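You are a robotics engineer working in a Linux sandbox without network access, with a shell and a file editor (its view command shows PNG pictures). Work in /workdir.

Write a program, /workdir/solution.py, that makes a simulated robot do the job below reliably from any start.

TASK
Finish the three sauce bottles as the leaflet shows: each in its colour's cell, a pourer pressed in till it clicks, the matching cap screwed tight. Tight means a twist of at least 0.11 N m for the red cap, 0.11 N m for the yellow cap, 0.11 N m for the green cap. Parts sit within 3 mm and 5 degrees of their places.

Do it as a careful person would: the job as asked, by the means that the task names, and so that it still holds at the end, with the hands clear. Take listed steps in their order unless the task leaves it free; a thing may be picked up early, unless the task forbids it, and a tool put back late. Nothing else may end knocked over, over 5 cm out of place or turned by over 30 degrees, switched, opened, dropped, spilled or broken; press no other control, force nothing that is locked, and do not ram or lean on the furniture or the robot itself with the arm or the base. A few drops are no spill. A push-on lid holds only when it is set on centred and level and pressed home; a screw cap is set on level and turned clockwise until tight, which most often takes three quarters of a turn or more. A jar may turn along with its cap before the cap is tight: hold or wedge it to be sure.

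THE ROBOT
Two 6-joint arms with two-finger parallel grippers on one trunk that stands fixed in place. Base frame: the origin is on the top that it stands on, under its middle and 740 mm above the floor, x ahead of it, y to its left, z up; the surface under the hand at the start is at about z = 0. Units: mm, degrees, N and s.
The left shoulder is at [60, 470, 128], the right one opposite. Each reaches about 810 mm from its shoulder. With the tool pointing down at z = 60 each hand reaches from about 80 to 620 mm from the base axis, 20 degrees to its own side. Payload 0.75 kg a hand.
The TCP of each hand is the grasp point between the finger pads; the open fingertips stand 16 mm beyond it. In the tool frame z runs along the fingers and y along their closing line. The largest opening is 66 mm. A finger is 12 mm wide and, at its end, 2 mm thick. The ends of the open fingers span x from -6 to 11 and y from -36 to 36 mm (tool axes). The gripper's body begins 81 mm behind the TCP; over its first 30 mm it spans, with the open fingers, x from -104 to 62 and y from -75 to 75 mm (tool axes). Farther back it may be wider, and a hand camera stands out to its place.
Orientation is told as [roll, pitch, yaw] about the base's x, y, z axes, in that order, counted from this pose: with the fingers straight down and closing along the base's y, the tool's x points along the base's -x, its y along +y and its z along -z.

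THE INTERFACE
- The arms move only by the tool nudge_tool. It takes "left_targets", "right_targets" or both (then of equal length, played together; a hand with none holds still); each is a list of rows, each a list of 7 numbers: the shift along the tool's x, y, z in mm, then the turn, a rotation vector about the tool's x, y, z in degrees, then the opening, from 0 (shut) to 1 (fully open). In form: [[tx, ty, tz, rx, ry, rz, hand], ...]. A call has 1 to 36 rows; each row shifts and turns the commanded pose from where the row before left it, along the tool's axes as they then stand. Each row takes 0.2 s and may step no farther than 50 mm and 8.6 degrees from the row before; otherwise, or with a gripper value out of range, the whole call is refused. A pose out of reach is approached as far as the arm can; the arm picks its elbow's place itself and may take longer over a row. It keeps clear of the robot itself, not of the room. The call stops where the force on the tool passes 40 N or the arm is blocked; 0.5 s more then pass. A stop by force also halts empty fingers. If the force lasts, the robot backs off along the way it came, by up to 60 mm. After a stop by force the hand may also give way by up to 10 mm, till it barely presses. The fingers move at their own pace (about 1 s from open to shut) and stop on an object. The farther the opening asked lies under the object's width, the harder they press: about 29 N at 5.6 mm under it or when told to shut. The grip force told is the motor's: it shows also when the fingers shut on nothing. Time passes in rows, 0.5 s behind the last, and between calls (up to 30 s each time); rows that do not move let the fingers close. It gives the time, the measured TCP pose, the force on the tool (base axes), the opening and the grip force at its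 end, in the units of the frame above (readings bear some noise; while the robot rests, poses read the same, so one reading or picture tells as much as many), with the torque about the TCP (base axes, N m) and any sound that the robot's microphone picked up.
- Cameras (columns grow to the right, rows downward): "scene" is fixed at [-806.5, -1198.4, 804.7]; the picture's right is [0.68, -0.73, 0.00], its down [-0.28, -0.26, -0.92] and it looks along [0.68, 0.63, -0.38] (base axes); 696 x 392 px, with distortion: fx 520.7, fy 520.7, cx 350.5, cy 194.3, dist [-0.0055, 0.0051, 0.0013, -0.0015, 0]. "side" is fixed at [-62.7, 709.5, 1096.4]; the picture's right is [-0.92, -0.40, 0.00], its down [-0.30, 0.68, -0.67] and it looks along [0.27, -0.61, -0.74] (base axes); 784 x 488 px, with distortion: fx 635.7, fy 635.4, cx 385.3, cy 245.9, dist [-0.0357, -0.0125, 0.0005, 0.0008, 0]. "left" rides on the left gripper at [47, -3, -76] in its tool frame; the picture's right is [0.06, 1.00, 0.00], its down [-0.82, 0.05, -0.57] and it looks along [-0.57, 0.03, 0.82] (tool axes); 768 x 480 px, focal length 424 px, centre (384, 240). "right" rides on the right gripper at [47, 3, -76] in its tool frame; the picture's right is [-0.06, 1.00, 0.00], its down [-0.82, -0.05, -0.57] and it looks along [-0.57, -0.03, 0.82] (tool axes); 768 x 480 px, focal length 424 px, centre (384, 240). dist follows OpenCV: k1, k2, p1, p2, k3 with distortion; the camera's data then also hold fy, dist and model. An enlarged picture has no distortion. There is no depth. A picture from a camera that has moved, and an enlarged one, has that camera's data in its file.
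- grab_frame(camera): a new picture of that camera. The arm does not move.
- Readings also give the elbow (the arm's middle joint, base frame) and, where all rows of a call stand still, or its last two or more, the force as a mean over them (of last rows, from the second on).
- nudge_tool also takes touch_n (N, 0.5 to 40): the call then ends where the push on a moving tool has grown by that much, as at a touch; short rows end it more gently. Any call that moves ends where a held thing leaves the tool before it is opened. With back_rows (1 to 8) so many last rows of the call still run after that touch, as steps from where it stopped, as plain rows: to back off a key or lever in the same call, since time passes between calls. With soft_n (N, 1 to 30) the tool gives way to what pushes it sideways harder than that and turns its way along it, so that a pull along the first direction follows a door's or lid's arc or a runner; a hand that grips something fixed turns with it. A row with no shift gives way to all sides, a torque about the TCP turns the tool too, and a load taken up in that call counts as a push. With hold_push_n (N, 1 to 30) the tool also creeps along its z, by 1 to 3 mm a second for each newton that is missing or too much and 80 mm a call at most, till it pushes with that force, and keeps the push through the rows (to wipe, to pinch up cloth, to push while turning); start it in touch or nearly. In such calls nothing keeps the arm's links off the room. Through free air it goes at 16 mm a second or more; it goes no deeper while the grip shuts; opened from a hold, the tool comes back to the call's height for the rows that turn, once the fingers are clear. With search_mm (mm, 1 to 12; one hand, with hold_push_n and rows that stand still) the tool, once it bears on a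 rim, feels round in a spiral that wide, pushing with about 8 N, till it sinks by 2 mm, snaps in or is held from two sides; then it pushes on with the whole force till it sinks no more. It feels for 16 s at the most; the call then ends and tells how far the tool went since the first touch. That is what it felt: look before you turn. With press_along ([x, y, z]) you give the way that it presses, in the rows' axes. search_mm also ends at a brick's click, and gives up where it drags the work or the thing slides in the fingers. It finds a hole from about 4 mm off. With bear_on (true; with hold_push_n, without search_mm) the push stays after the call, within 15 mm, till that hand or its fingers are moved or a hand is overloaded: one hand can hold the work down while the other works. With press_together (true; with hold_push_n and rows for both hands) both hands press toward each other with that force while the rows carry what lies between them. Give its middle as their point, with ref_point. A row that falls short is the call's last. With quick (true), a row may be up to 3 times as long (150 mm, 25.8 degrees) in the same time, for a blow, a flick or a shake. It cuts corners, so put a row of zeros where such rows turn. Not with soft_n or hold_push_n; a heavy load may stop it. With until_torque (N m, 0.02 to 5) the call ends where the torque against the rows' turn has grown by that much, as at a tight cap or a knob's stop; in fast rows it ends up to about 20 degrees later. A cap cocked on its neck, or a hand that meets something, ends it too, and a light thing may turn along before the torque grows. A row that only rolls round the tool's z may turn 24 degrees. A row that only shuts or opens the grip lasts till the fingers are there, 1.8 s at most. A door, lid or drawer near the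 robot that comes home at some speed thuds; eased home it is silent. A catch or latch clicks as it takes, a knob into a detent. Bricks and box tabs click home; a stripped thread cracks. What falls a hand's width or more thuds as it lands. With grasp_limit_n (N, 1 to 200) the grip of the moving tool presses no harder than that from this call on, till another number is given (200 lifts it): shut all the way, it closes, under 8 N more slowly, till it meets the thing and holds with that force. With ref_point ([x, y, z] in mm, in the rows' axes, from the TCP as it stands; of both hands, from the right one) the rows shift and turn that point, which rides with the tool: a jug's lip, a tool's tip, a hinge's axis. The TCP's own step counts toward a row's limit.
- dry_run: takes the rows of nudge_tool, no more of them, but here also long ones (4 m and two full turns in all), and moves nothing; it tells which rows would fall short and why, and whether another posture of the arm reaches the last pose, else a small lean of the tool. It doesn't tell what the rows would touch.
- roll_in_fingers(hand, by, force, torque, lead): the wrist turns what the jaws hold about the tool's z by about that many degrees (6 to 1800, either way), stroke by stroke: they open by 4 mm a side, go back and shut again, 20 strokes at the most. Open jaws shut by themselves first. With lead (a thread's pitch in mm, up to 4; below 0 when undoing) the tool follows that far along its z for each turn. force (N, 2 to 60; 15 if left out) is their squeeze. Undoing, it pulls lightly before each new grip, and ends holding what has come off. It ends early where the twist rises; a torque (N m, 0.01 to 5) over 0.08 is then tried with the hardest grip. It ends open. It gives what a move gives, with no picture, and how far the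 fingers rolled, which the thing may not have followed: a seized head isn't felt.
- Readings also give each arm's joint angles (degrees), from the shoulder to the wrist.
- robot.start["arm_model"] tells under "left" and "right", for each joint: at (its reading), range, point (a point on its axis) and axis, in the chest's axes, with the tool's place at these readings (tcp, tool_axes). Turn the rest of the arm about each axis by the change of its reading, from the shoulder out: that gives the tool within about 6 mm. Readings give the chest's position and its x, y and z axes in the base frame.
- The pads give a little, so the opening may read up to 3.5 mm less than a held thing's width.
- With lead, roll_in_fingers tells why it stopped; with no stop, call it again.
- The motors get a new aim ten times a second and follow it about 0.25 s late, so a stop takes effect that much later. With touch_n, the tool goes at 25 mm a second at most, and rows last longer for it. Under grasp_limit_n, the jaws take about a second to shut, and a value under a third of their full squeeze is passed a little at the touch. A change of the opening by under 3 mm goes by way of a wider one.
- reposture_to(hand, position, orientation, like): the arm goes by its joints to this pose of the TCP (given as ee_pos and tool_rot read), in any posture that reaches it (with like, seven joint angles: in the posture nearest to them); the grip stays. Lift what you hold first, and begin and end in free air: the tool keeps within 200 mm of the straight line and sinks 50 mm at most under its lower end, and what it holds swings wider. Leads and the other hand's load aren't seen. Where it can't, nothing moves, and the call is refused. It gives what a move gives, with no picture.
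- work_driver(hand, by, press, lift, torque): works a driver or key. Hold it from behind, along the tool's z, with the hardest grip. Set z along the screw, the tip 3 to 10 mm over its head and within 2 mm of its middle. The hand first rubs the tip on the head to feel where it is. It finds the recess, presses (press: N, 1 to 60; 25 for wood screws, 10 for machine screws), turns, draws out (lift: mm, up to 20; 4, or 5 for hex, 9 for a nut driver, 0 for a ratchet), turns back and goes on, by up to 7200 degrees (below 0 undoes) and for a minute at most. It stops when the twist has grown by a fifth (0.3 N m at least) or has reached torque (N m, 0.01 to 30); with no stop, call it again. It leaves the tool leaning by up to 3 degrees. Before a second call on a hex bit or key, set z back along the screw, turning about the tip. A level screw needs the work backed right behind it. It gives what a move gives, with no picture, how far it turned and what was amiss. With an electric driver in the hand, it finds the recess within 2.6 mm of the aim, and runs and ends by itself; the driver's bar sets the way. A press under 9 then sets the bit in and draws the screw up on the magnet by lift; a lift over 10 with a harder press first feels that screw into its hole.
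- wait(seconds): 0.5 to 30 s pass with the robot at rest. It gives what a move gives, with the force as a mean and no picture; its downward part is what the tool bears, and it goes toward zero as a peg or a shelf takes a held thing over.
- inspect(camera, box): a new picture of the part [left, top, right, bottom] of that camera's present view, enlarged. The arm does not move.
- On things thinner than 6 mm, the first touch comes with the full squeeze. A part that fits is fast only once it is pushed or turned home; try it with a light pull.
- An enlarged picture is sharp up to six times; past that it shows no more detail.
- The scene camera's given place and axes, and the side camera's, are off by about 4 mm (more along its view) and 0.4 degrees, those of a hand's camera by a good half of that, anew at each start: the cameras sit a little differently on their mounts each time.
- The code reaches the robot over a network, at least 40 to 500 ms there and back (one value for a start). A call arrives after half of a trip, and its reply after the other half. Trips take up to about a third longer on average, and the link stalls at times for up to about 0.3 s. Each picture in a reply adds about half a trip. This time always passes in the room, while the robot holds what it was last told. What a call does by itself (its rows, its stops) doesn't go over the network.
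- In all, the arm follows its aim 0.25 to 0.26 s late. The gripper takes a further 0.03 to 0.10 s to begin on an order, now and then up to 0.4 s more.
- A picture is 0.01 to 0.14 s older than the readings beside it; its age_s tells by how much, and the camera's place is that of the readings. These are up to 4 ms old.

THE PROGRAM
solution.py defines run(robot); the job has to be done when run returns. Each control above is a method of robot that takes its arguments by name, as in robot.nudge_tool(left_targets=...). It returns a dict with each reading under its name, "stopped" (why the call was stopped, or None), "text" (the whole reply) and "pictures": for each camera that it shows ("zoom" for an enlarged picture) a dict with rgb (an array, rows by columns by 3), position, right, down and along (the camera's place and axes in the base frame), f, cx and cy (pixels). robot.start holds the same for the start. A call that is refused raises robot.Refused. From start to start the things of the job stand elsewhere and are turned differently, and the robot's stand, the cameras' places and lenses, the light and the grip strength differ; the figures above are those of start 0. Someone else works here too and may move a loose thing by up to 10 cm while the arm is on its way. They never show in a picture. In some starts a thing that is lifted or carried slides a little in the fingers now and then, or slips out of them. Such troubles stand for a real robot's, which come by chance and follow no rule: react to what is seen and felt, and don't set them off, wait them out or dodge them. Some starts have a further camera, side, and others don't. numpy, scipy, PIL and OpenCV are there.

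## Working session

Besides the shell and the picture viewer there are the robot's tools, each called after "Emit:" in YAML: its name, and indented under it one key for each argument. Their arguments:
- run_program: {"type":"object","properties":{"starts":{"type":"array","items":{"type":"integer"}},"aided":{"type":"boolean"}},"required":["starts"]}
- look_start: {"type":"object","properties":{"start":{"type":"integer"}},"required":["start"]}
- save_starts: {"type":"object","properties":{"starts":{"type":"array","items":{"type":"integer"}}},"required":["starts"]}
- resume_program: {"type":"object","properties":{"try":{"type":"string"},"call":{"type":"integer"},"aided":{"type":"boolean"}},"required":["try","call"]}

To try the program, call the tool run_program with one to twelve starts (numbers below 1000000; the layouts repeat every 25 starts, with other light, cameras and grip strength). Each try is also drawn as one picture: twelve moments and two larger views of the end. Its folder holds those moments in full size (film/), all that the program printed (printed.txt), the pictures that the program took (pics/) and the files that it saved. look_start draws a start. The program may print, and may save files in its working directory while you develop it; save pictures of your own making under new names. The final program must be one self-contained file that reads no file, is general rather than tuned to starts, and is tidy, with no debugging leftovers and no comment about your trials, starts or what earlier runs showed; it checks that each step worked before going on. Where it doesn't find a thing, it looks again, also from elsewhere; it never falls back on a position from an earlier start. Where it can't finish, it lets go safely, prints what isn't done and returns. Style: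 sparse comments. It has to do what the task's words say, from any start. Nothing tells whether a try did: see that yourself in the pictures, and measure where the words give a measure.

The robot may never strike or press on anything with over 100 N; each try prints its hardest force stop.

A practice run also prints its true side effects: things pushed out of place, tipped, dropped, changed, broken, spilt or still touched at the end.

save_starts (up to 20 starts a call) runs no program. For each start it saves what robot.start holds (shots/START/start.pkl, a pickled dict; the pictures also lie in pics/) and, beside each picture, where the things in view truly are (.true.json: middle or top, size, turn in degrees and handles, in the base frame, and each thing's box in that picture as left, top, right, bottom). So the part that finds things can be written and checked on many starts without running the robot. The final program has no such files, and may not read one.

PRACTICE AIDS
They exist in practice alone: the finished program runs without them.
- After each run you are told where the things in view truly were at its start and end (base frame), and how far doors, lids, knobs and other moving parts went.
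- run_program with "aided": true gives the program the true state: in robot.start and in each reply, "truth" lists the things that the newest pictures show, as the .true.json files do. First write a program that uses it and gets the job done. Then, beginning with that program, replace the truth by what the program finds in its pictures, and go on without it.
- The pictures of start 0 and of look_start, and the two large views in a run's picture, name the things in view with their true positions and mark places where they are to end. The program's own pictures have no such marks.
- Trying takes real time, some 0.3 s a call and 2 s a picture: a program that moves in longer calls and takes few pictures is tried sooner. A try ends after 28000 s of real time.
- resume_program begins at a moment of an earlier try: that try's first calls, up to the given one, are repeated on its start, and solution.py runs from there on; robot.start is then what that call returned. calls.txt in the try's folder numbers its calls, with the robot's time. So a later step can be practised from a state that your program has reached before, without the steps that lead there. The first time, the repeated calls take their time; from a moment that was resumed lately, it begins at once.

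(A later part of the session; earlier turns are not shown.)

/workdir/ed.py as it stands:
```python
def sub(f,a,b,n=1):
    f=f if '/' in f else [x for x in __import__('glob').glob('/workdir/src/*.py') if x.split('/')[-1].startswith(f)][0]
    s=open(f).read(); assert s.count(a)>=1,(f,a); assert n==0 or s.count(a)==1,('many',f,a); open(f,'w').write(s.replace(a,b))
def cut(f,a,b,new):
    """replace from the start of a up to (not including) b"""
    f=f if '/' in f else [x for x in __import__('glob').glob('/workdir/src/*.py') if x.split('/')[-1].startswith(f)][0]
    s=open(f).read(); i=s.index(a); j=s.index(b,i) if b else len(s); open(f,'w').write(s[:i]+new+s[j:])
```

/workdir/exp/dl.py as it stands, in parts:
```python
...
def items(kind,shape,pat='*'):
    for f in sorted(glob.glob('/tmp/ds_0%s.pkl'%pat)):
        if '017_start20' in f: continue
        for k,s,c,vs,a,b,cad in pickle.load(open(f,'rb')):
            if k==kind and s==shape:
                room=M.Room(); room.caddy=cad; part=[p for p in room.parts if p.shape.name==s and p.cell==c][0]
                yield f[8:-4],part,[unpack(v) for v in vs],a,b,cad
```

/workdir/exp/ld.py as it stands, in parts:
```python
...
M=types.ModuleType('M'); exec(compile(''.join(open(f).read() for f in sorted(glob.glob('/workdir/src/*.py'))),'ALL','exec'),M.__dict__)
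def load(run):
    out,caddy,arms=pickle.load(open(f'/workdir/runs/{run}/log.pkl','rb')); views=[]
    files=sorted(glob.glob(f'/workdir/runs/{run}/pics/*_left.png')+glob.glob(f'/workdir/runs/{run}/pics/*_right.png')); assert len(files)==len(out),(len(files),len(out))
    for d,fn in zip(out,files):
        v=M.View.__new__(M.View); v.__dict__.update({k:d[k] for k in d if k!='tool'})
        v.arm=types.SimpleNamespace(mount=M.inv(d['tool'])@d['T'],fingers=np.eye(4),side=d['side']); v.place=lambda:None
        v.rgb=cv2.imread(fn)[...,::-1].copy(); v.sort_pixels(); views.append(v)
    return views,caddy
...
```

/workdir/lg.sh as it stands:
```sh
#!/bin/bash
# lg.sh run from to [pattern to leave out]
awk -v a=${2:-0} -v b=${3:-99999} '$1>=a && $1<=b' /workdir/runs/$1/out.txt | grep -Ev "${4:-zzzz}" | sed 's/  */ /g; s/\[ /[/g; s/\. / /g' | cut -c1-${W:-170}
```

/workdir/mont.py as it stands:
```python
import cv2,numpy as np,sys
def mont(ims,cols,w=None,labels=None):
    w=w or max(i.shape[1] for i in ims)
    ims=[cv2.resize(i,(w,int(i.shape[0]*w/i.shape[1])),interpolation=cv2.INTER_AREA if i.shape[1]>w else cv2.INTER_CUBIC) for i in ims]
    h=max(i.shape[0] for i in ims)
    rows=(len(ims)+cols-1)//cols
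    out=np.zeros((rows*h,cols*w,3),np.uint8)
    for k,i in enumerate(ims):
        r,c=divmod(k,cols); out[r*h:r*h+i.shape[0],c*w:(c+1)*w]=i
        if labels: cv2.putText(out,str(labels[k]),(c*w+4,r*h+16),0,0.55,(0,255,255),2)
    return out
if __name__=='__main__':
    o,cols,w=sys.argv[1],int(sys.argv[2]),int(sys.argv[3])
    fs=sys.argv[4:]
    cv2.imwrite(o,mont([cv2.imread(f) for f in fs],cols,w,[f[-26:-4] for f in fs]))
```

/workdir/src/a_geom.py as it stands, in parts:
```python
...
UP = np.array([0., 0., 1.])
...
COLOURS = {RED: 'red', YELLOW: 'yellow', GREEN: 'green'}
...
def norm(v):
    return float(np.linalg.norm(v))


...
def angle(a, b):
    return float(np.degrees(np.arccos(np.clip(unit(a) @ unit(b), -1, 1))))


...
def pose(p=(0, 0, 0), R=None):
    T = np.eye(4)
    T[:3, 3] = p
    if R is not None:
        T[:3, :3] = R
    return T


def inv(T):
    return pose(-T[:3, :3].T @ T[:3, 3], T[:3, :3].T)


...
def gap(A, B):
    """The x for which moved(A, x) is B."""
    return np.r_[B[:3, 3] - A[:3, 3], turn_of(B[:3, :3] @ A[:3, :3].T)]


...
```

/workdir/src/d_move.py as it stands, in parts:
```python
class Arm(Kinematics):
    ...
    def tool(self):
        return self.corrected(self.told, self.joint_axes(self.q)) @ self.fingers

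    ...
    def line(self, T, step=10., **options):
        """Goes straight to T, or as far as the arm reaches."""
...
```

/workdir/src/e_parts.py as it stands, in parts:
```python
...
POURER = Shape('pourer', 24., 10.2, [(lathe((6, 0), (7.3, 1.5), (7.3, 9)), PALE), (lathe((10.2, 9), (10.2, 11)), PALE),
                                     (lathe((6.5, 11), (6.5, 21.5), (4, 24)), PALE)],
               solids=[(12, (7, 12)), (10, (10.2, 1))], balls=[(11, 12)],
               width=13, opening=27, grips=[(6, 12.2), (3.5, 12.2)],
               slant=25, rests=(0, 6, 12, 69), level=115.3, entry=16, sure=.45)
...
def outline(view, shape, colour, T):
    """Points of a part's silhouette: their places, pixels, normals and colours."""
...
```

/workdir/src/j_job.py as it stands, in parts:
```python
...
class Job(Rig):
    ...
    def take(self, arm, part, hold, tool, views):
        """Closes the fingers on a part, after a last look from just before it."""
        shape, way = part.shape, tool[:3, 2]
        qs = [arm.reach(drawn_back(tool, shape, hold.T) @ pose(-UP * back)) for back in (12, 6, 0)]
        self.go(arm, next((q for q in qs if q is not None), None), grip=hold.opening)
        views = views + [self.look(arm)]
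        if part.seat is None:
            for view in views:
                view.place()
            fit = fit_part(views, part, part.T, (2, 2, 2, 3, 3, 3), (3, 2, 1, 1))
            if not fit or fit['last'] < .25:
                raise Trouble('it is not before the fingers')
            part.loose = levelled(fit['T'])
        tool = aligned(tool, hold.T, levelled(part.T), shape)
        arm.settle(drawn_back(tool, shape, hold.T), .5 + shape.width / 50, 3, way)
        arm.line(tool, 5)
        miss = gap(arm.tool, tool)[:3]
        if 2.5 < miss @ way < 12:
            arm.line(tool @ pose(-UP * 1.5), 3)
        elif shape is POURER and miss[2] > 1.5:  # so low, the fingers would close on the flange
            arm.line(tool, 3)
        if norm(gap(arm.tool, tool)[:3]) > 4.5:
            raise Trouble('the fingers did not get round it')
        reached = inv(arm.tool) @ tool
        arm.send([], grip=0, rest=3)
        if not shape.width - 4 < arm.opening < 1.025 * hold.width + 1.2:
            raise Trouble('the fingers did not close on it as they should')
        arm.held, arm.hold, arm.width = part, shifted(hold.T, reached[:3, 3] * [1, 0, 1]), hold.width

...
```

View /workdir/v/a.png

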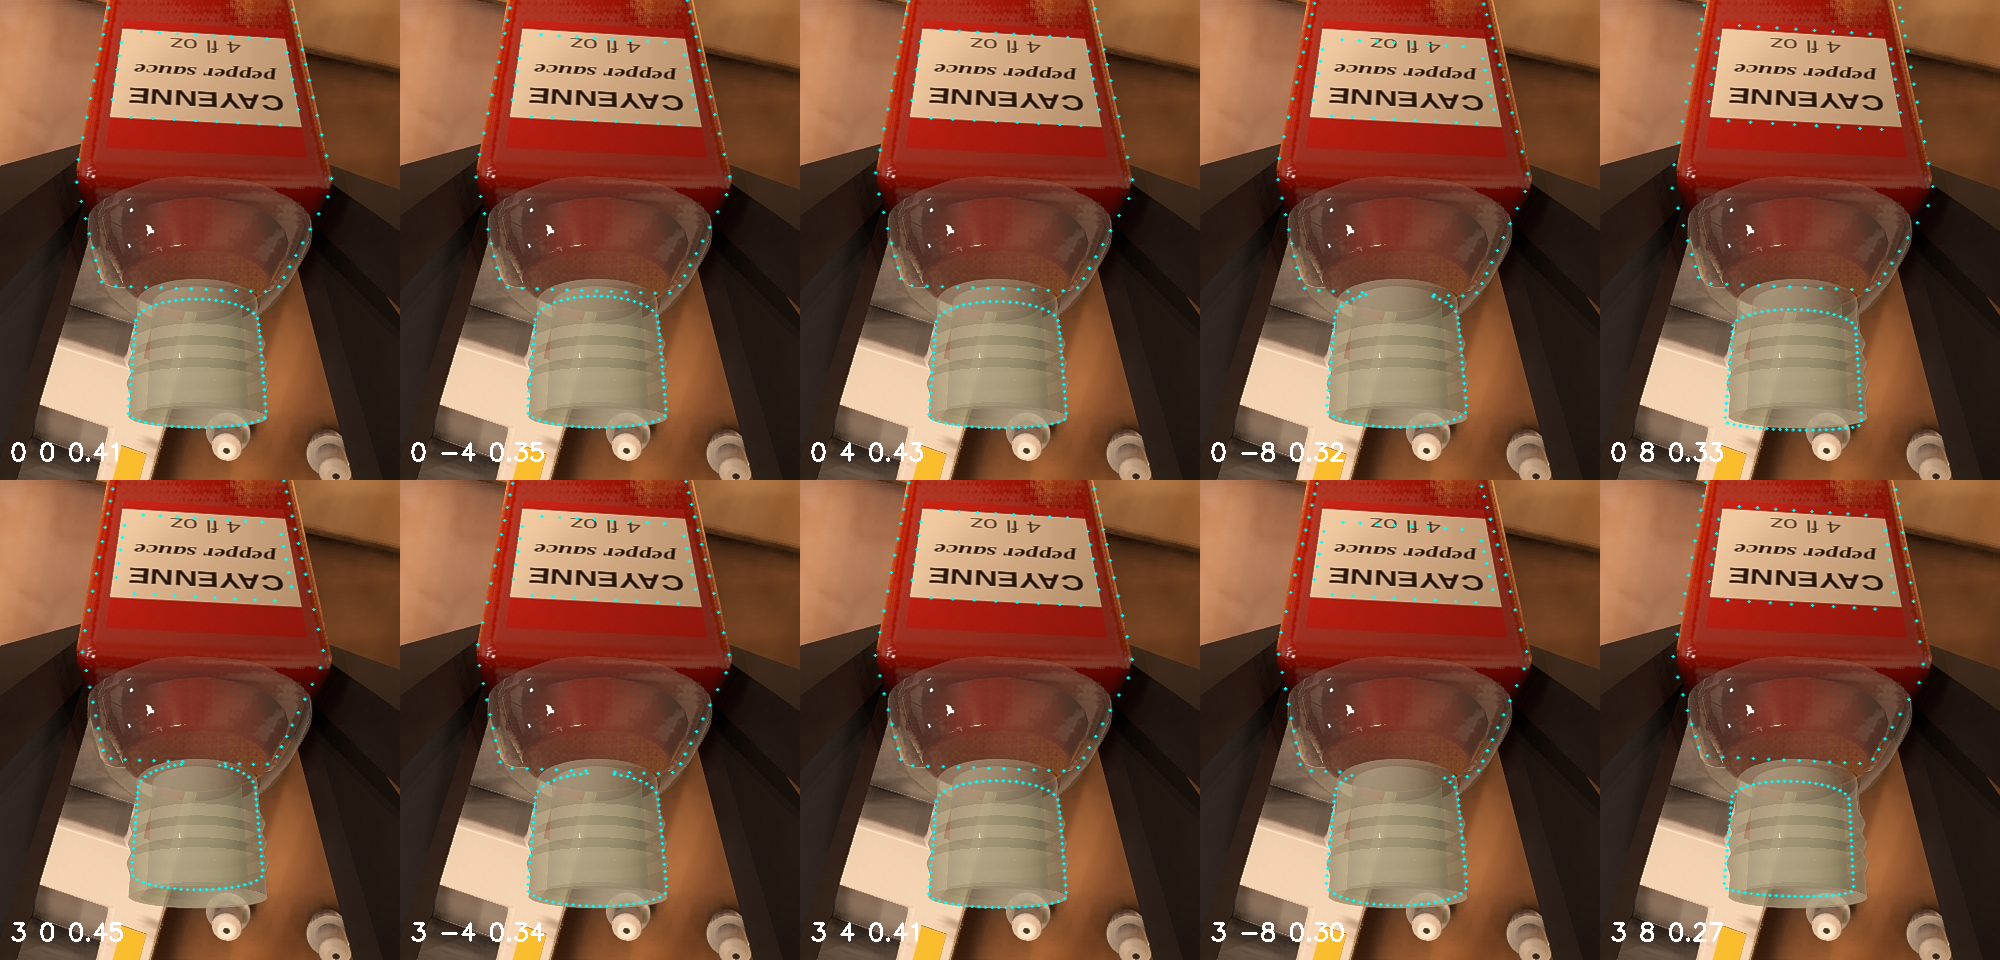

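```bash
cd /workdir && sed -n 1,125p src/b_view.py; cat exp/ld.py; cat exp/ds.py | head -30
```

```text
# ---------------------------------------------------------------- pictures

def tones(rgb):
    """Red against green, green against blue, brightest and dimmest channel; overexposure is made up for."""
    r, g, b = np.moveaxis(rgb, -1, 0)
    g = g + 45 * np.clip((g - 247) / 7, 0, 1)
    r = r + np.maximum(1.25 * g - r, 0) * np.clip((r - 247) / 7, 0, 1)
    return (np.log((r + 4) / (g + 4)), np.log((g + 11) / (b + 11)),
            np.maximum(np.maximum(r, g), b), np.minimum(np.minimum(r, g), b))


def amber(u, top):
    """Above zero for yellow, below for green; green sauce in the shade comes near to yellow in hue."""
    return u - np.maximum(.52 - top / 520, .08)


def classify(rgb):
    """Gives each pixel a colour class."""
    u, v, top, _ = tones(cv2.GaussianBlur(rgb, (0, 0), .8))
    labels = np.full(u.shape, WOOD, np.uint8)
    labels[u + v < .58] = PALE
    labels[(u > .68) & (u > v + .2)] = RED
    labels[(v > .68) & (v > u + .38)] = YELLOW
    labels[(amber(u, top) < 0) & (v > u + .35) & (v > .2)] = GREEN
    labels[(u < 0) & (v < -.1)] = BLUE
    labels[(top < 62) & (labels != GREEN) & (labels != RED) | (top < 25)] = DARK
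    return labels


def likeness(rgb, colours):
    """How well each row of pixels suits its class, from 0 to 1."""
    u, v, top, low = tones(rgb)
    suits = [np.minimum((.85 - np.log((top + 10) / (low + 10))) / .4, (top - 35) / 40),
             np.minimum(u - .55, u - v - .05) / .25,
             np.minimum(np.minimum(v - .5, v - u - .2), 2 * amber(u, top) + .36) / .3,
             np.minimum(.2 - amber(u, top), v - u - .2) / .3]
    return np.clip(np.select([colours[:, None] == c for c in (PALE, RED, YELLOW, GREEN)], suits), 0, 1)


def sample(image, xy, nearest=False):
    xy = np.clip(xy, -9999, 9999).astype(np.float32)
    if nearest:
        return cv2.remap(image, xy, None, cv2.INTER_NEAREST, borderValue=HIDDEN)
    return cv2.remap(image, xy, None, cv2.INTER_LINEAR, borderMode=cv2.BORDER_REPLICATE)


def camera_pose(picture):
    axes = np.c_[picture['right'], picture['down'], picture['along']]
    return pose(picture['position'], Rotation.from_matrix(axes).as_matrix())


# One finger as the hand camera sees it; y counts outward from its pad.
FINGER_OUTLINE = np.array([(9, 0, 15.7), (-1.4, 0, 15.7), (-22.5, 5.3, -49), (0, 70, -62), (29.5, 70, -47),
                           (29.5, 18, -47), (19, 27, -38), (9, 1.5, 15.7)])


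class View:
    """One picture of a hand camera, with the readings that place it."""

    def __init__(self, picture, arm):
        self.arm, self.opening = arm, arm.opening
        self.rgb, self.f = picture['rgb'], picture['f']
        self.centre = np.array([picture['cx'], picture['cy']]) - .5
        self.told, self.joints = camera_pose(picture), arm.joint_axes(arm.q)
        self.place()
        self.sort_pixels()
        self.over_caddy = None

    def place(self):
        self.T = self.arm.corrected(self.told @ inv(self.arm.mount), self.joints) @ self.arm.mount

    @property
    def tool(self):
        return self.T @ inv(self.arm.mount) @ self.arm.fingers

    def sort_pixels(self):
        self.labels = classify(self.rgb.astype(np.float32))
        for side in (-1, 1):
            self.hide(self.project(apply(self.tool, (FINGER_OUTLINE + [0, self.opening / 2, 0]) * [1, side, 1])))

    def hide(self, polygon):
        polygon = [polygon.round().astype(np.int32)]
        cv2.fillPoly(self.labels, polygon, HIDDEN)
        cv2.polylines(self.labels, polygon, True, HIDDEN, 5)

    def project(self, points, T=None):
        T = self.T if T is None else T
        d = (points - T[:3, 3]) @ T[:3, :3]
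        return d[..., :2] / np.maximum(d[..., 2:], 1.) * self.f + self.centre

    def rays(self, xy):
        xy = np.atleast_2d(xy)
        return np.c_[(xy - self.centre) / self.f, np.ones(len(xy))] @ self.T[:3, :3].T

    def on_level(self, xy, z):
        d = self.rays(xy)
        return self.T[:3, 3] + d * ((z - self.T[2, 3]) / np.minimum(d[:, 2], -1e-3))[:, None]

    def labels_at(self, points, T=None):
        xy = self.project(points, T)
        return sample(self.labels, xy.reshape(-1, xy.shape[-2], 2), True).reshape(xy.shape[:-1])

    def normals(self, points, along, out, T=None):
        """The pixels of points on edges, and the edges' normals there, pointing the way of out."""
        xy = self.project(points, T)
        along = self.project(points + along * .5, T) - xy
        normals = np.c_[along[:, 1], -along[:, 0]] / (np.linalg.norm(along, axis=1)[:, None] + 1e-9)
        return xy, normals * np.sign(((self.project(points + out * .5, T) - xy) * normals).sum(1))[:, None]

    def slopes(self, points, normals, origin, T=None):
        """How far points move along picture normals for a small motion about origin."""
        T = self.T if T is None else T
        d = (points - T[:3, 3]) @ T[:3, :3]
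        g = np.c_[normals, -(normals * d[:, :2]).sum(1) / d[:, 2]] * (self.f / d[:, 2:]) @ T[:3, :3].T
        return np.c_[g, np.cross(points - origin, g) * RAD]

    def edges(self, xy, normals, inside, outside, reach):
        """Finds along each normal where an inside class gives way to an outside one (bit masks)."""
        steps = np.arange(-reach - 4, reach + 5.)
        bits = 1 << sample(self.labels, xy[:, None] + normals[:, None] * steps[:, None], True).astype(int)
        a, b = (bits & inside[:, None] > 0) * 1., (bits & outside[:, None] > 0) * 1.
        n = 2 * reach + 1
        score = sum(a[:, k:k + n] + b[:, k + 6:k + 6 + n] for k in range(3))
        score += .1 * (a[:, 3:3 + n] - a[:, 5:5 + n]) - .2 * abs(steps[4:-4]) / reach
        return score.max(1) > 4.5, self.sharpen(xy, normals, steps[4 + score.argmax(1)])
import sys,glob,pickle,types; sys.path[:0]=['/workdir','/workdir/exp']
import numpy as np,cv2
from mont import mont
from lay import things
np.set_printoptions(linewidth=200,suppress=True,precision=2)
M=types.ModuleType('M'); exec(compile(''.join(open(f).read() for f in sorted(glob.glob('/workdir/src/*.py'))),'ALL','exec'),M.__dict__)
def load(run):
    out,caddy,arms=pickle.load(open(f'/workdir/runs/{run}/log.pkl','rb')); views=[]
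    files=sorted(glob.glob(f'/workdir/runs/{run}/pics/*_left.png')+glob.glob(f'/workdir/runs/{run}/pics/*_right.png')); assert len(files)==len(out),(len(files),len(out))
    for d,fn in zip(out,files):
        v=M.View.__new__(M.View); v.__dict__.update({k:d[k] for k in d if k!='tool'})
        v.arm=types.SimpleNamespace(mount=M.inv(d['tool'])@d['T'],fingers=np.eye(4),side=d['side']); v.place=lambda:None
        v.rgb=cv2.imread(fn)[...,::-1].copy(); v.sort_pixels(); views.append(v)
    return views,caddy
RUNS=['010_start%d'%s for s in (0,1,6,9,13,14,19,22)]
def load2(run):
    out,caddy=pickle.load(open(f'/workdir/runs/{run}/log.pkl','rb'))[:2]; views=[]
    for d in out:
        v=M.View.__new__(M.View); v.__dict__.update({k:d[k] for k in d if k not in('tool','png')})
        tool=d.get('tool',d['T']@M.inv(M.pose([47,0,-76],np.array([[0,1,0],[-.82,0,-.57],[-.57,0,.82]]).T)))
        v.arm=types.SimpleNamespace(mount=M.inv(tool)@d['T'],fingers=np.eye(4),side=d['side']); v.place=lambda:None
        v.rgb=cv2.imdecode(d['png'],1)[...,::-1].copy(); v.sort_pixels(); views.append(v)
    return views,caddy
def load3(run):
    out,caddy=pickle.load(open('/tmp/views_%s.pkl'%run,'rb')); views={}
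    for n,d in out.items():
        v=M.View.__new__(M.View); v.__dict__.update({k:d[k] for k in d if k!='tool'}); v.n=n
        v.arm=types.SimpleNamespace(mount=M.inv(d['tool'])@d['T'],fingers=np.eye(4)); v.place=lambda:None; views[n]=v
    return views,caddy
def crop(v,point,half=24,scale=9):
    xy=v.project(np.array([point]))[0]; r=half*v.f/M.norm(point-v.T[:3,3]); s=scale*half/r
    A=np.array([[s,0,half*scale-s*xy[0]],[0,s,half*scale-s*xy[1]]])
    return cv2.warpAffine(v.rgb[...,::-1],A,(2*half*scale,)*2,flags=cv2.INTER_CUBIC),A
def dots(im,A,xy,c=(255,255,0)):
    for p in np.c_[xy,np.ones(len(xy))]@A.T: cv2.circle(im,(int(p[0]*16),int(p[1]*16)),20,c,-1,16,4)
SV=sorted(f[8:-4] for f in glob.glob('/tmp/sv_*.pkl'))
def load4(run):
    out,caddy,parts,truth=pickle.load(open('/tmp/sv_%s.pkl'%run,'rb')); views=[]
    for n,d in out.items():
        v=M.View.__new__(M.View); v.__dict__.update({k:d[k] for k in d if k not in('tool','png')}); v.n=n
        v.arm=types.SimpleNamespace(mount=M.inv(d['tool'])@d['T'],fingers=np.eye(4),side=d['side']); v.place=lambda:None
        v.rgb=cv2.imdecode(d['png'],1)[...,::-1].copy(); views.append(v)
    return views,caddy,parts,truth
"""ds.py runs...: stores the views of find_seat calls and of held parts -> /tmp/ds_RUN.pkl"""
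import sys,pickle,os,glob,types,numpy as np,cv2
sys.path.insert(0,'/workdir/exp')
import rp
def pack(v): return dict(n=v.n,T=v.T,tool=v.tool,f=v.f,centre=v.centre,opening=v.opening,png=cv2.imencode('.png',v.rgb)[1],over_caddy=v.over_caddy,side=v.arm.side,mount=v.arm.mount,fingers=v.arm.fingers)
for run in sys.argv[2:]:
    src=open(f'/workdir/runs/{run}/solution.py').read()+'''
_OUT=[]
_w1=Rig.watch_hold
def _w2(self,arm,view):
    h=arm.hold; _w1(self,arm,view); _OUT.append(('held',arm.held.shape.name,arm.held.cell,[view],[view.T.copy()],h,arm.hold,self.room.caddy))
Rig.watch_hold=_w2
_i1=Rig.inspect
def _i2(self,*a,**k):
    r=_i1(self,*a,**k); _D.last=r; return r
Rig.inspect=_i2
_s1=Job.find_seat
def _s2(self,arm,part):
    home=part.home; r=_s1(self,arm,part); _OUT.append(('seat',part.shape.name,part.cell,_D.last,[v.T.copy() for v in _D.last],home,part.seat if r else None,self.caddy_in(_D.last[-1]))); return r
Job.find_seat=_s2
_e1=Job.examine
def _e2(self,arm,part):
    T=part.T; r=_e1(self,arm,part); _OUT.append(('examine',part.shape.name,part.cell,r,[v.T.copy() for v in r],T,part.T,self.room.caddy)); return r
Job.examine=_e2
_n1=Job.next_part
def _n2(self):
    if %s and all(p.done for p in self.room.parts if p.shape is BOTTLE): raise _STOP
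    return _n1(self)
Job.next_part=_n2
'''%(sys.argv[1]=='b')
```

```bash
cd /workdir && sed -n 126,160p src/b_view.py; sed -n 30,60p exp/ds.py; cat exp/dl.py; ls -la /tmp/ds_* | wc -l; ls /tmp/ds_* | head -40 | tr '\n' ' '; ls runs | cut -d_ -f1 | uniq -c | tail -12; df -h /tmp | tail -1
```

```text
    def borders(self, xy, normals, colours, reach, plain):
        """Finds along each normal where a part's colour ends; plain is the weight of any other step in colour."""
        steps = np.arange(-reach - 3, reach + 4.)
        line = sample(self.rgb, xy[:, None] + normals[:, None] * steps[:, None]).astype(np.float32)
        line = (line[:, 1:] + line[:, :-1]) / 2
        like, level = likeness(line, colours), np.log(line + 25)
        score = like[:, :-5] - like[:, 5:]
        score += plain * np.minimum(np.linalg.norm(level[:, 1:-4] - level[:, 4:-1], axis=2) / .5, 1)
        best = (score + .3 * (like[:, 2:-3] - like[:, 3:-2]) - .15 * abs(steps[3:-3]) / reach).argmax(1)
        return score[np.arange(len(xy)), best] > .35, self.sharpen(xy, normals, steps[3 + best])

    def sharpen(self, xy, normals, coarse):
        fine = np.arange(-3, 3.01, .25)
        line = sample(self.rgb, xy[:, None] + normals[:, None] * (coarse[:, None] + fine)[..., None]).astype(float)
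        first, last = line[:, :3].mean(1), line[:, -3:].mean(1)
        step = first - last
        share = ((line - last[:, None]) * step[:, None]).sum(2) / ((step ** 2).sum(1)[:, None] + 1)
        return coarse - 3.125 + np.clip(share, 0, 1).sum(1) * .25

    def behind(self, caddy, points):
        """Which points the caddy's top hides."""
        eye = self.T[:3, 3]
        d = points - eye
        crossing = (eye - caddy[:3, 3] + d * (CADDY_TOP - eye[2]) / np.minimum(d[..., 2:], -1)) @ caddy[:3, :2]
        return (points[..., 2] < CADDY_TOP + 1) & (abs(crossing) < CADDY_HALF + 2).all(-1)


def find_fingers(views):
    """Where the fingers stand in the frame that the camera is taken to ride in."""
    view, camera = views[0], views[0].arm.mount
    grey = np.log(np.mean([v.rgb.mean(2) for v in views], 0).astype(np.float32) + 20)
    lines, edges = [(0, 1, .2, .8, (0, -1, 0)), (7, 6, .02, .3, (1, 0, 0)), (1, 2, .03, .2, (0, -1, 0))], []
    for side, (i, j, t0, t1, away) in itertools.product((-1, 1), lines):
        a, b = (FINGER_OUTLINE[[i, j]] + [0, FULL_OPEN / 2, 0]) * [1, side, 1]
'''%(sys.argv[1]=='b')
    import builtins; builtins._STOP=rp.Stop
    open('/tmp/ds_src_%s.py'%run,'w').write(src)
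    M,job,views=rp.replay(run,source='/tmp/ds_src_%s.py'%run)
    out=[(k,s,c,[dict(pack(v),T=T) for v,T in zip(vs,Ts)],a,b,cad) for k,s,c,vs,Ts,a,b,cad in M._OUT]
    pickle.dump(out,open('/tmp/ds_%s.pkl'%run,'wb')); print(run,len(out),flush=True)
from ld import *
import glob,pickle,types,cv2
def unpack(d):
    v=M.View.__new__(M.View); v.n=d['n']; v.T=d['T']; v.f=d['f']; v.centre=d['centre']; v.opening=d['opening']; v.rgb=cv2.imdecode(d['png'],1); v.over_caddy=d['over_caddy']
    v.arm=types.SimpleNamespace(side=d['side'],mount=d['mount'],fingers=d['fingers'],held=None); v.sort_pixels(); return v
SH={s.name:s for s in M.ORDER}
def items(kind,shape,pat='*'):
    for f in sorted(glob.glob('/tmp/ds_0%s.pkl'%pat)):
        if '017_start20' in f: continue
        for k,s,c,vs,a,b,cad in pickle.load(open(f,'rb')):
            if k==kind and s==shape:
                room=M.Room(); room.caddy=cad; part=[p for p in room.parts if p.shape.name==s and p.cell==c][0]
                yield f[8:-4],part,[unpack(v) for v in vs],a,b,cad
36
/tmp/ds_015_start11.pkl /tmp/ds_015_start16.pkl /tmp/ds_015_start18.pkl /tmp/ds_015_start21.pkl /tmp/ds_015_start22.pkl /tmp/ds_015_start23.pkl /tmp/ds_015_start24.pkl /tmp/ds_015_start6.pkl /tmp/ds_015_start8.pkl /tmp/ds_016_start15.pkl /tmp/ds_016_start16.pkl /tmp/ds_016_start19.pkl /tmp/ds_016_start23.pkl /tmp/ds_017_start10.pkl /tmp/ds_017_start17.pkl /tmp/ds_017_start20.pkl /tmp/ds_017_start6.pkl /tmp/ds_a.txt /tmp/ds_b.txt /tmp/ds_src_015_start11.py /tmp/ds_src_015_start16.py /tmp/ds_src_015_start18.py /tmp/ds_src_015_start21.py /tmp/ds_src_015_start22.py /tmp/ds_src_015_start23.py /tmp/ds_src_015_start24.py /tmp/ds_src_015_start6.py /tmp/ds_src_015_start8.py /tmp/ds_src_016_start15.py /tmp/ds_src_016_start16.py /tmp/ds_src_016_start19.py /tmp/ds_src_016_start23.py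 /tmp/ds_src_017_start10.py /tmp/ds_src_017_start17.py /tmp/ds_src_017_start20.py /tmp/ds_src_017_start6.py       1 009
      8 010
      2 011
      4 012
      5 013
      8 014
     11 015
      4 016
      6 017
     12 018
      1 019
     12 020
/dev/vda        252G  9.4G   72G  12% /
```

```bash
cd /workdir && export OMP_NUM_THREADS=1; R=($(ls runs | grep -E '^(018|020)_')); (nohup python3 exp/ds.py b ${R[@]:0:12} > /tmp/ds_a.txt 2>&1 &); (nohup python3 exp/ds.py b ${R[@]:12:12} > /tmp/ds_b.txt 2>&1 &); for r in 020_start69 020_start75 020_start71; do n=$(grep -E 'advance TROUBLE no (way|clear)' runs/$r/out.txt | awk '{print $1}'); echo == $r; W=150 ./lg.sh $r $((n-4)) $((n+8)) 'caddy'; done
```

```text
== 020_start69
 243 492  r 14 [517.3 -405.1 152.6] g 65.8 F [-16.3 -2.5 -5 ] tz -0.02 q6 -127.2
 245 495  r 8 [505.9 -326.2 156.4] g 65.8 F [2.5 0.7 5.7] tz -0.14 q6 -131.6
 246 495 best pourer ('0.79', array([-0.2, -0 , 21.4, -178.1, -3.7, -3.8]), 'T[473.8 -379.8 21.1] z[1 2 -100.]')
 246 495 < examine [v242 v244 v246] 
 246 495 < choose [None None None] cpu 23
 246 495 ! advance TROUBLE no way to take it
 246 495 > free_hands ypourer[474 -379 9.] t178
 247 520  r 2 [505.8 -326.3 152.3] g 65.8 F [-11.2 -4.8 -5.3] tz 0.12 q6 -131.6
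 248 521  r 2 [506.3 -326.9 152.7] g 65.8 F [-11.1 -4.8 -3.7] tz 0.09 q6 -131.7
 249 523  r 7 [501.7 -312.8 191.1] g 65.8 F [-8.7 -5 -6.3] tz 0.1 q6 -132.9
 249 523 > advance ypourer[474 -379 9.] t178
 249 523 < choose [None None None] cpu 25
 249 523 > examine right ypourer[474 -379 9.] t178
 250 549  r 3 [506.5 -323.8 145.9] g 65.8 F [2.3 1.5 4.8] tz -0.14 q6 -131.8
 252 553  r 14 [471.9 -419.2 151.2] g 65.8 F [16.4 2.1 3.4] tz 0.04 q6 -67.9
 254 556  r 10 [427.6 -336.9 146.5] g 65.8 F [14.2 6.1 -0.6] tz 0.11 q6 18.6
== 020_start75
 306 742  l 7 [82.4 129.7 155.8] g 65.5 F [-0.3 13.5 -5.4] tz 0.05 q6 58.7
 308 746  l 14 [151 140.7 162.8] g 65.5 F [6.1 -11.5 2.3] tz -0.19 q6 119.2
 309 746 best pourer ('0.81', array([0.9, -1.9, 21.2, 131.4, 119.9, 0.6]), 'T[113 167.5 21.2] z[3 -2 -100.]')
 309 746 < examine [v305 v307 v309] 
 309 746 < choose [None None None] cpu 8
 309 746 ! advance TROUBLE no way to take it
 309 746 > free_hands gpourer[113 167 9.] t177
 310 758  l 2 [150.2 141.7 163.2] g 65.5 F [-1 3.8 -3 ] tz 0.14 q6 119.2
 311 759  l 2 [150.2 141.6 163.4] g 65.5 F [-0.8 1.9 -3 ] tz 0.2 q6 119.2
 312 761  l 7 [164.2 146.4 200.5] g 65.5 F [-0.8 0.4 -7.3] tz 0.12 q6 119.8
 312 761 > advance gpourer[113 167 9.] t177
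 312 761 < choose [None None None] cpu 8
 312 761 > examine left gpourer[113 167 9.] t177
 313 771  l 3 [152.7 138.6 156.2] g 65.5 F [2.7 -1.2 5.9] tz -0.15 q6 119.7
 315 776  l 17 [82.2 199.3 154.6] g 65.5 F [2.3 -10.4 3 ] tz 0.01 q6 32.4
 317 780  l 10 [74.9 115.2 144 ] g 65.5 F [-0.9 14.6 -4.2] tz -0.01 q6 93.3
== 020_start71
 114 284  r 26 [197 47.7 203.9] g 66.1 F [-5.9 -15.1 -4.6] tz 0.08 q6 -134.6
 116 286  r 4 [164.4 26.6 213.5] g 66.1 F [4.7 15.9 4.5] tz 0.0 q6 -128.3
 117 286 best bottle ('0.66', array([1.4, 3 , -0.8, -0 , 0 , 0.1]), 'T[140 74.1 -0.8] z[0 0 100.]')
 117 286 < examine [v113 v115 v117] 
 117 286 < choose [right hold(slant 0 w 42 [3.5 0 68.7]) T[140 77.6 67.9] z[-0 -0 -100.]] 
 117 286 > take right gbottle[140 74 55.] t0 hold(slant 0 w 42 [3.5 0 68.7]) T[140 77.6 67.9] z[-0 -0 -100.] [v113 v115 v117]
 117 286 ! take TROUBLE no clear way
 117 286 ! advance TROUBLE no clear way
 117 286 > free_hands gbottle[140 74 55.] t0
 118 289  r 2 [164.7 25.9 212.3] g 66.1 F [1.6 5.9 5.1] tz -0.05 q6 -128.2
 119 290  r 2 [164.7 25.7 212 ] g 66.1 F [1.1 4.6 4.6] tz 0.02 q6 -128.2
 120 292  r 7 [160.3 10.7 242.8] g 66.1 F [0 -0.1 -7.2] tz -0.02 q6 -128.0
 120 292 > advance gbottle[140 74 55.] t0
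 120 292 < choose [right hold(slant 0 w 42 [3.5 0 68.7]) T[143.5 74.1 67.9] z[-0 -0 -100.]] 
 120 292 > examine right gbottle[140 74 55.] t0
 121 294  r 3 [164.9 34.8 207.1] g 66.1 F [-3.4 -14.4 -5.5] tz -0.01 q6 -127.3
 123 303  r 36 [80.6 -196.9 455.3] g 66.1 F [-1.6 1.3 6.8] tz 0.01 q6 59.0
 124 306  r 10 [109.7 8.1 205.1] g 66.1 F [1.1 1.7 4.9] tz 0.06 q6 53.7
```

```bash
cd /workdir && sed -n '/^def resting_ways/,/^class Search/p;/^def best_fit/,/^$/p' src/g_find.py | head -80; grep -h ' best pourer' runs/020_start69/out.txt runs/020_start75/out.txt | cut -c1-150; python3 mont.py v/a.png 1 2000 runs/020_start69/z0246_best.jpg runs/020_start75/z0309_best.jpg
```

```text
def resting_ways(shape):
    """Ways in which a cap or a pourer may stand or lie."""
    if shape is CAP:
        return [np.eye(3)] + [rz(yaw) @ ry(90) for yaw in range(0, 180, 30)]
    return [np.eye(3), rx(180)] + [rz(yaw) @ ry(90) for yaw in range(0, 360, 45)]


# Spots on a bottle's faces: four on the white field, six on the colour.
SKIN = np.array([[rz(90 * k) @ (21, y, z) for z in (52, 66, 74, 30, 12) for y in (-10, 10)] for k in range(4)])


def skin_scores(views, part, poses):
    """How well a bottle's labels and colour show for each of many poses."""
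    P = np.einsum('nij,fkj->nfki', poses[:, :3, :3], SKIN) + poses[:, None, None, :3, 3]
    out = np.einsum('nij,fj->nfi', poses[:, :3, :3], SKIN.mean(1) * [1, 1, 0] / 21)
    hits, seen = np.zeros((2, *P.shape[:3]))
    for view in views:
        sight = view.T[:3, 3] - P[:, :, 0]
        facing = (sight * out).sum(2) > .25 * np.linalg.norm(sight, axis=2)
        labels = view.labels_at(P.reshape(len(P), -1, 3)).reshape(P.shape[:3])
        shown = facing[..., None] & (labels != HIDDEN) & ~view.behind(part.room.caddy, P)
        seen += shown
        hits += shown & (labels == [PALE] * 4 + [part.colour] * 6)
    return np.prod([hits[..., k].sum((1, 2)) / (seen[..., k].sum((1, 2)) + 2)
                    for k in (slice(0, 4), slice(4, 6), slice(6, 10))], axis=0)


def right_colour(views, part, T):
    """Whether no other sauce's colour shows more on a part than its own."""
    points = lathe(*[(.6 * part.shape.radius, share * part.shape.height) for share in (.15, .35, .7)])
    counts = np.bincount(np.concatenate([view.labels_at(apply(T, points)) for view in views]), minlength=8)
    return counts[part.colour] >= counts[list(COLOURS)].max()


def best_fit(views, part, guesses, reaches):
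def best_fit(views, part, guesses, reaches):
    """Fits from several starts; upright is given the benefit of the doubt."""
    """Fits from several starts; upright is given the benefit of the doubt."""
    fits = [fit_part(views, part, T, (6, 6, 6, 15, 15, 15), reaches) for T in guesses]
    fits = [fit_part(views, part, T, (6, 6, 6, 15, 15, 15), reaches) for T in guesses]
    fits = [fit for fit in fits if fit and right_colour(views, part, fit['T'])]
    fits = [fit for fit in fits if fit and right_colour(views, part, fit['T'])]
    return max(fits, key=lambda fit: fit['share'] + .04 * (fit['T'][2, 2] > .97), default=None)
    return max(fits, key=lambda fit: fit['share'] + .04 * (fit['T'][2, 2] > .97), default=None)



class Search:
 212   442    best pourer ('0.75', array([ 0.6, -0.1, -0.6,  0.2, -3.1, -1.6]), 'T[ 163.2 -292.4    0.3] z[ -4.   2. 100.]')
 246   495    best pourer ('0.79', array([  -0.2,   -0. ,   21.4, -178.1,   -3.7,   -3.8]), 'T[ 473.8 -379.8   21.1] z[   1.    2. -100.]')
 255   556    best pourer ('0.78', array([  0.2,   0.1, -20.2, 178. ,   3.3,   2.5]), 'T[ 474.  -379.6    0.9] z[ -2.   1. 100.]')
 291   615    best pourer ('0.75', array([ 0.2, -0. ,  0.5, -1. , -0.4,  1. ]), 'T[ 449.6 -419.2    0.7] z[  2.  -2. 100.]')
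 193   459    best pourer ('0.74', array([ 0.2, -0.2, -0.1, -0.8, -0.7, -0.6]), 'T[ 172.1 -243.     0.4] z[ -2.   4. 100.]')
 228   537    best pourer ('0.76', array([ 0.2,  0.2, -0.5,  0.4, -0.3, -5.6]), 'T[397.6 -37.5   0.5] z[ -4.  -1. 100.]')
 265   624    best pourer ('0.68', array([ 0.3,  0.1, -0.5, -0.9,  4. ,  0.9]), 'T[ 450.2 -397.3   13.4] z[ -8. -94. -34.]')
 288   691    best pourer ('0.79', array([-0.6,  0.6,  2. , -1.2,  1. ,  0.1]), 'T[ 458.9 -429.1    7. ] z[94.  2. 35.]')
 309   746    best pourer ('0.81', array([  0.9,  -1.9,  21.2, 131.4, 119.9,   0.6]), 'T[113.  167.5  21.2] z[   3.   -2. -100.]')
 318   780    best pourer ('0.75', array([   0.3,    0.2,  -19.9, -176.8,    9.7,   -5.3]), 'T[113.3 167.7   1.3] z[ -3.  -3. 100.]')
 318   780    best pourer ('0.75', array([-0.1, -0. ,  0.1, -0.1,  0.3,  0. ]), 'T[113.2 167.7   1.4] z[ -2.  -3. 100.]')
```

```bash
cd /workdir && python3 - <<'E'
import sys; sys.path.insert(0,'/workdir')
from ed import *
sub('g',"""    return max(fits, key=lambda fit: fit['share'] + .04 * (fit['T'][2, 2] > .97), default=None)""",
"""    return max(fits, key=lambda fit: fit['share'] + .04 * (fit['T'][2, 2] > .97) - .1 * (fit['T'][2, 2] < -.97),
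               default=None)""")
sub('j',"""        miss = gap(arm.tool, tool)[:3]
        if 2.5 < miss @ way < 12:
            arm.line(tool @ pose(-UP * 1.5), 3)
        elif shape is POURER and miss[2] > 1.5:  # so low, the fingers would close on the flange
            arm.line(tool, 3)
""","""        if 2.5 < gap(arm.tool, tool)[:3] @ way < 12:
            arm.line(tool @ pose(-UP * 1.5), 3)
        miss = gap(arm.tool, tool)[:3]
        if 4 < norm(miss) < 12 and miss @ way < 4 or shape is POURER and miss[2] > 1.5:  # not down on its flange
            arm.line(tool, 3)
""")
E
sleep 560; cat /tmp/ds_a.txt /tmp/ds_b.txt
```

```text
018_start50 24
018_start51 21
bottle of the yellow cell: it does not go in
018_start52 33
018_start53 27
bottle of the yellow cell: it slipped out of the fingers
018_start55 32
018_start56 24
020_start54 21
bottle of the yellow cell: it slipped out of the fingers
bottle of the green cell: the fingers did not get round it
020_start59 30
020_start60 21
bottle of the red cell: it is not in its place
020_start64 35
020_start65 27
020_start66 21
```

```bash
cd /workdir && cat > exp/hb.py <<'E'
"""held bottle sequences with the true tilt"""
from dl import *
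import os
def seqs(pats=('1[5-8]*','20*')):
    out=[]
    for pat in pats:
        last=None; R=None
        for run,part,(v,),a,b,cad in items('held','bottle',pat):
            if not R or R[0]!=run: R=(run,pickle.load(open(f'/workdir/runs/{run}/replies.pkl','rb')))
            t=[t for t in R[1][v.n][2].get('truth') or [] if M.COLOURS[part.cell] in t['name'] and 'bottle' in t['name']]
            if last is None or not np.allclose(last,a): out.append((run,part,a,[]))
            out[-1][3].append((v,b,t[0] if t else None)); last=b
    return out
def err(v,hold,t): return M.angle((v.tool@hold)[:3,2],M.UP)-t['tilt'] if t else np.nan
if __name__=='__main__':
    for run,part,a,L in seqs():
        print('%-12s %4d %s slant %4.0f'%(run,L[0][0].n,M.COLOURS[part.cell][0],-np.degrees(np.arctan2(a[0,2],-a[2,2]))),'slid %5.1f'%((M.inv(a)@L[-1][1])[2,3]),' '.join('%2d:%4.1f'%(t['tilt'] if t else -1,err(v,b,t)) for v,b,t in L))
E
sleep 400; cat /tmp/ds_a.txt /tmp/ds_b.txt | grep -c ^0
```

```text
21
```

```bash
cd /workdir; while pgrep -f exp/ds.py >/dev/null; do sleep 5; done; OMP_NUM_THREADS=1 python3 exp/hb.py | awk '$5>-30 && $5<30 && $5*$5>20'
```

```text
015_start18   106 r slant    7 slid  -2.7  1: 0.4  1: 0.1 12: 0.1  2:-0.3  0: 0.1
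015_start23   106 r slant    7 slid  -0.0  0: 0.1  0: 0.1  0: 0.5  0: 0.3  0: 0.1
015_start23   142 g slant  -15 slid   0.5  1:-0.7  1:-0.8  4:-0.3  1:-0.8  1:-0.5  1:-0.2  3: 0.1  0: 0.4  0: 0.5
015_start24   110 r slant   23 slid  -4.3  1: 0.1  1:-0.0  0: 1.7  3:-1.9  2:-1.5
016_start19   115 g slant  -15 slid   1.9  0: 1.0  0: 1.1  1:-0.2  1:-0.1  5: 0.2  1:-0.8
016_start23   108 g slant  -15 slid   4.2  1:-0.6  1:-0.7  4:-1.6  0: 1.7  2:-1.5
016_start23   144 r slant    7 slid  -0.2  1:-0.4  1:-0.5  1: 0.2  1:-0.0  0: 0.1
017_start10   106 y slant    7 slid   1.6  0: 0.3  0: 0.4 10: 0.5  0: 0.3  1:-0.8
017_start10   141 r slant   15 slid  -3.4  1:-0.3  1:-0.0 12: 0.8  1: 0.5  0: 0.6
017_start17    72 r slant   15 slid   2.0  1:-0.2  0: 0.3  1: 0.1  1: 0.6  1:-0.9
017_start17   111 g slant   23 slid  -2.2  1: 1.1  1: 1.6  3:-2.8  3:-2.5  3:-2.9
017_start17   143 g slant    7 slid   0.0  0: 0.4  0: 0.4  3:-0.0  4: 1.3  2:-1.8  4:-3.4  2: 1.0  4:-2.9  4:-3.9
017_start17   192 y slant   15 slid   0.4  0: 0.5  0: 0.9  2:-1.0  1:-0.6  1:-0.4
018_start50   103 r slant    7 slid   1.4  0: 0.7  0: 0.6 14:-0.3 10: 0.6  0: 0.1
018_start52   106 g slant    7 slid -14.1  0: 0.4  0: 0.4  1: 0.1  0: 0.6  0: 0.2
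018_start52   139 y slant  -15 slid   4.2  0: 2.2  0: 2.4 10:-1.5 15:-1.8  2:-1.7  2:-1.6 11:-1.9 14:-1.7  2:-1.2  3:-2.7  1:-0.7
018_start55    74 g slant   -7 slid   3.9  0: 0.2  0: 0.2  1: 5.0  0: 6.1  6:-5.8 14:-6.7 13: 0.2 13:-0.1  0: 0.2
018_start57    73 y slant   23 slid  -2.7  0: 0.5  0: 0.8  1:-0.7  1:-0.3  2:-1.3
018_start59   192 g slant    7 slid   1.2  0: 1.0  0: 0.7  8: 0.1  6: 0.4  1:-0.6
018_start62   109 y slant   23 slid  -4.3  1:-0.6  1:-0.8  2: 1.3  1: 1.7  1:-0.8
018_start63   102 g slant    7 slid   0.9  0: 0.2  0: 0.3  1: 0.1  1:-0.6  1:-0.8
020_start60   108 y slant    7 slid   1.2  0: 0.2  0: 0.2 10: 0.1  0: 0.2  1:-0.6
020_start60   147 r slant   15 slid  -2.3  1:-0.8  1:-0.8 12: 0.8  1:-0.5  0: 0.3
020_start64    77 g slant   15 slid   1.7  0: 0.2  0: 0.3  1:-0.3  2: 1.1  1:-0.8
020_start64   111 r slant   23 slid  -3.8 49:-2.0 49:-2.0  3:-2.2  2:-1.9  2:-1.6
020_start68   108 r slant    7 slid   1.3  1:-0.1  1:-0.2  1:-0.2  6: 0.8  1:-0.7
020_start69   108 g slant  -15 slid  -0.9  0: 0.5  0: 0.5  0: 0.6  2:-1.6  2:-1.6
020_start73   109 r slant    7 slid   0.1  1: 0.2  1:-0.1  1: 0.7  1: 0.2  0: 0.1
020_start73   144 g slant  -15 slid   2.0  1: 0.1  1: 0.3  6:-2.5  0: 2.8  3: 0.0  1:-0.8  2:-1.5  5: 0.8  0: 1.0  1:-0.9
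020_start75   110 r slant    7 slid  -0.1  0: 0.4  0: 0.3 14:-0.3 13:-0.1  0: 0.1
```

```bash
cd /workdir && cat > exp/hb2.py <<'E'
from hb import *
S=seqs(); ims=[]
pickle.dump([(run,part.cell,part.room.caddy,a,[(dict(n=v.n,T=v.T,f=v.f,centre=v.centre,opening=v.opening,png=cv2.imencode('.png',v.rgb)[1],over_caddy=None,side=v.arm.side,mount=v.arm.mount,fingers=v.arm.fingers),b,t) for v,b,t in L]) for run,part,a,L in S],open('/tmp/hb.pkl','wb'))
import collections; print(collections.Counter(round(-np.degrees(np.arctan2(a[0,2],-a[2,2]))) for _,_,a,_ in S))
for r,n,k in [('018_start55',74,1),('018_start55',74,2),('018_start52',139,0),('020_start73',144,2),('017_start17',143,5),('017_start17',111,2),('015_start24',110,3),('020_start69',108,3),('020_start60',147,1),('020_start60',108,1)]:
    run,part,a,L=[s for s in S if s[0]==r and s[3][0][0].n==n][0]; v,b,t=L[k]
    im=v.rgb[...,::-1].copy()
    for q in M.outline(v,part.shape,part.colour,v.tool@b)[1]: cv2.circle(im,(int(q[0]*16),int(q[1]*16)),16,(255,255,0),-1,16,4)
    cv2.putText(im,'%s %d %.1f'%(r,v.n,err(v,b,t)),(210,470),0,.7,(255,255,255),2); ims.append(im[:,200:600])
cv2.imwrite('/workdir/v/a.png',np.vstack([np.hstack(ims[i:i+5]) for i in (0,5)]))
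E
OMP_NUM_THREADS=1 python3 exp/hb2.py
```

```text
Counter({0: 100, 7: 13, -45: 10, -53: 9, -60: 6, -15: 6, 23: 5, 53: 5, 15: 5, 60: 4, 98: 4, 105: 2, 90: 1, -98: 1, -7: 1})
```

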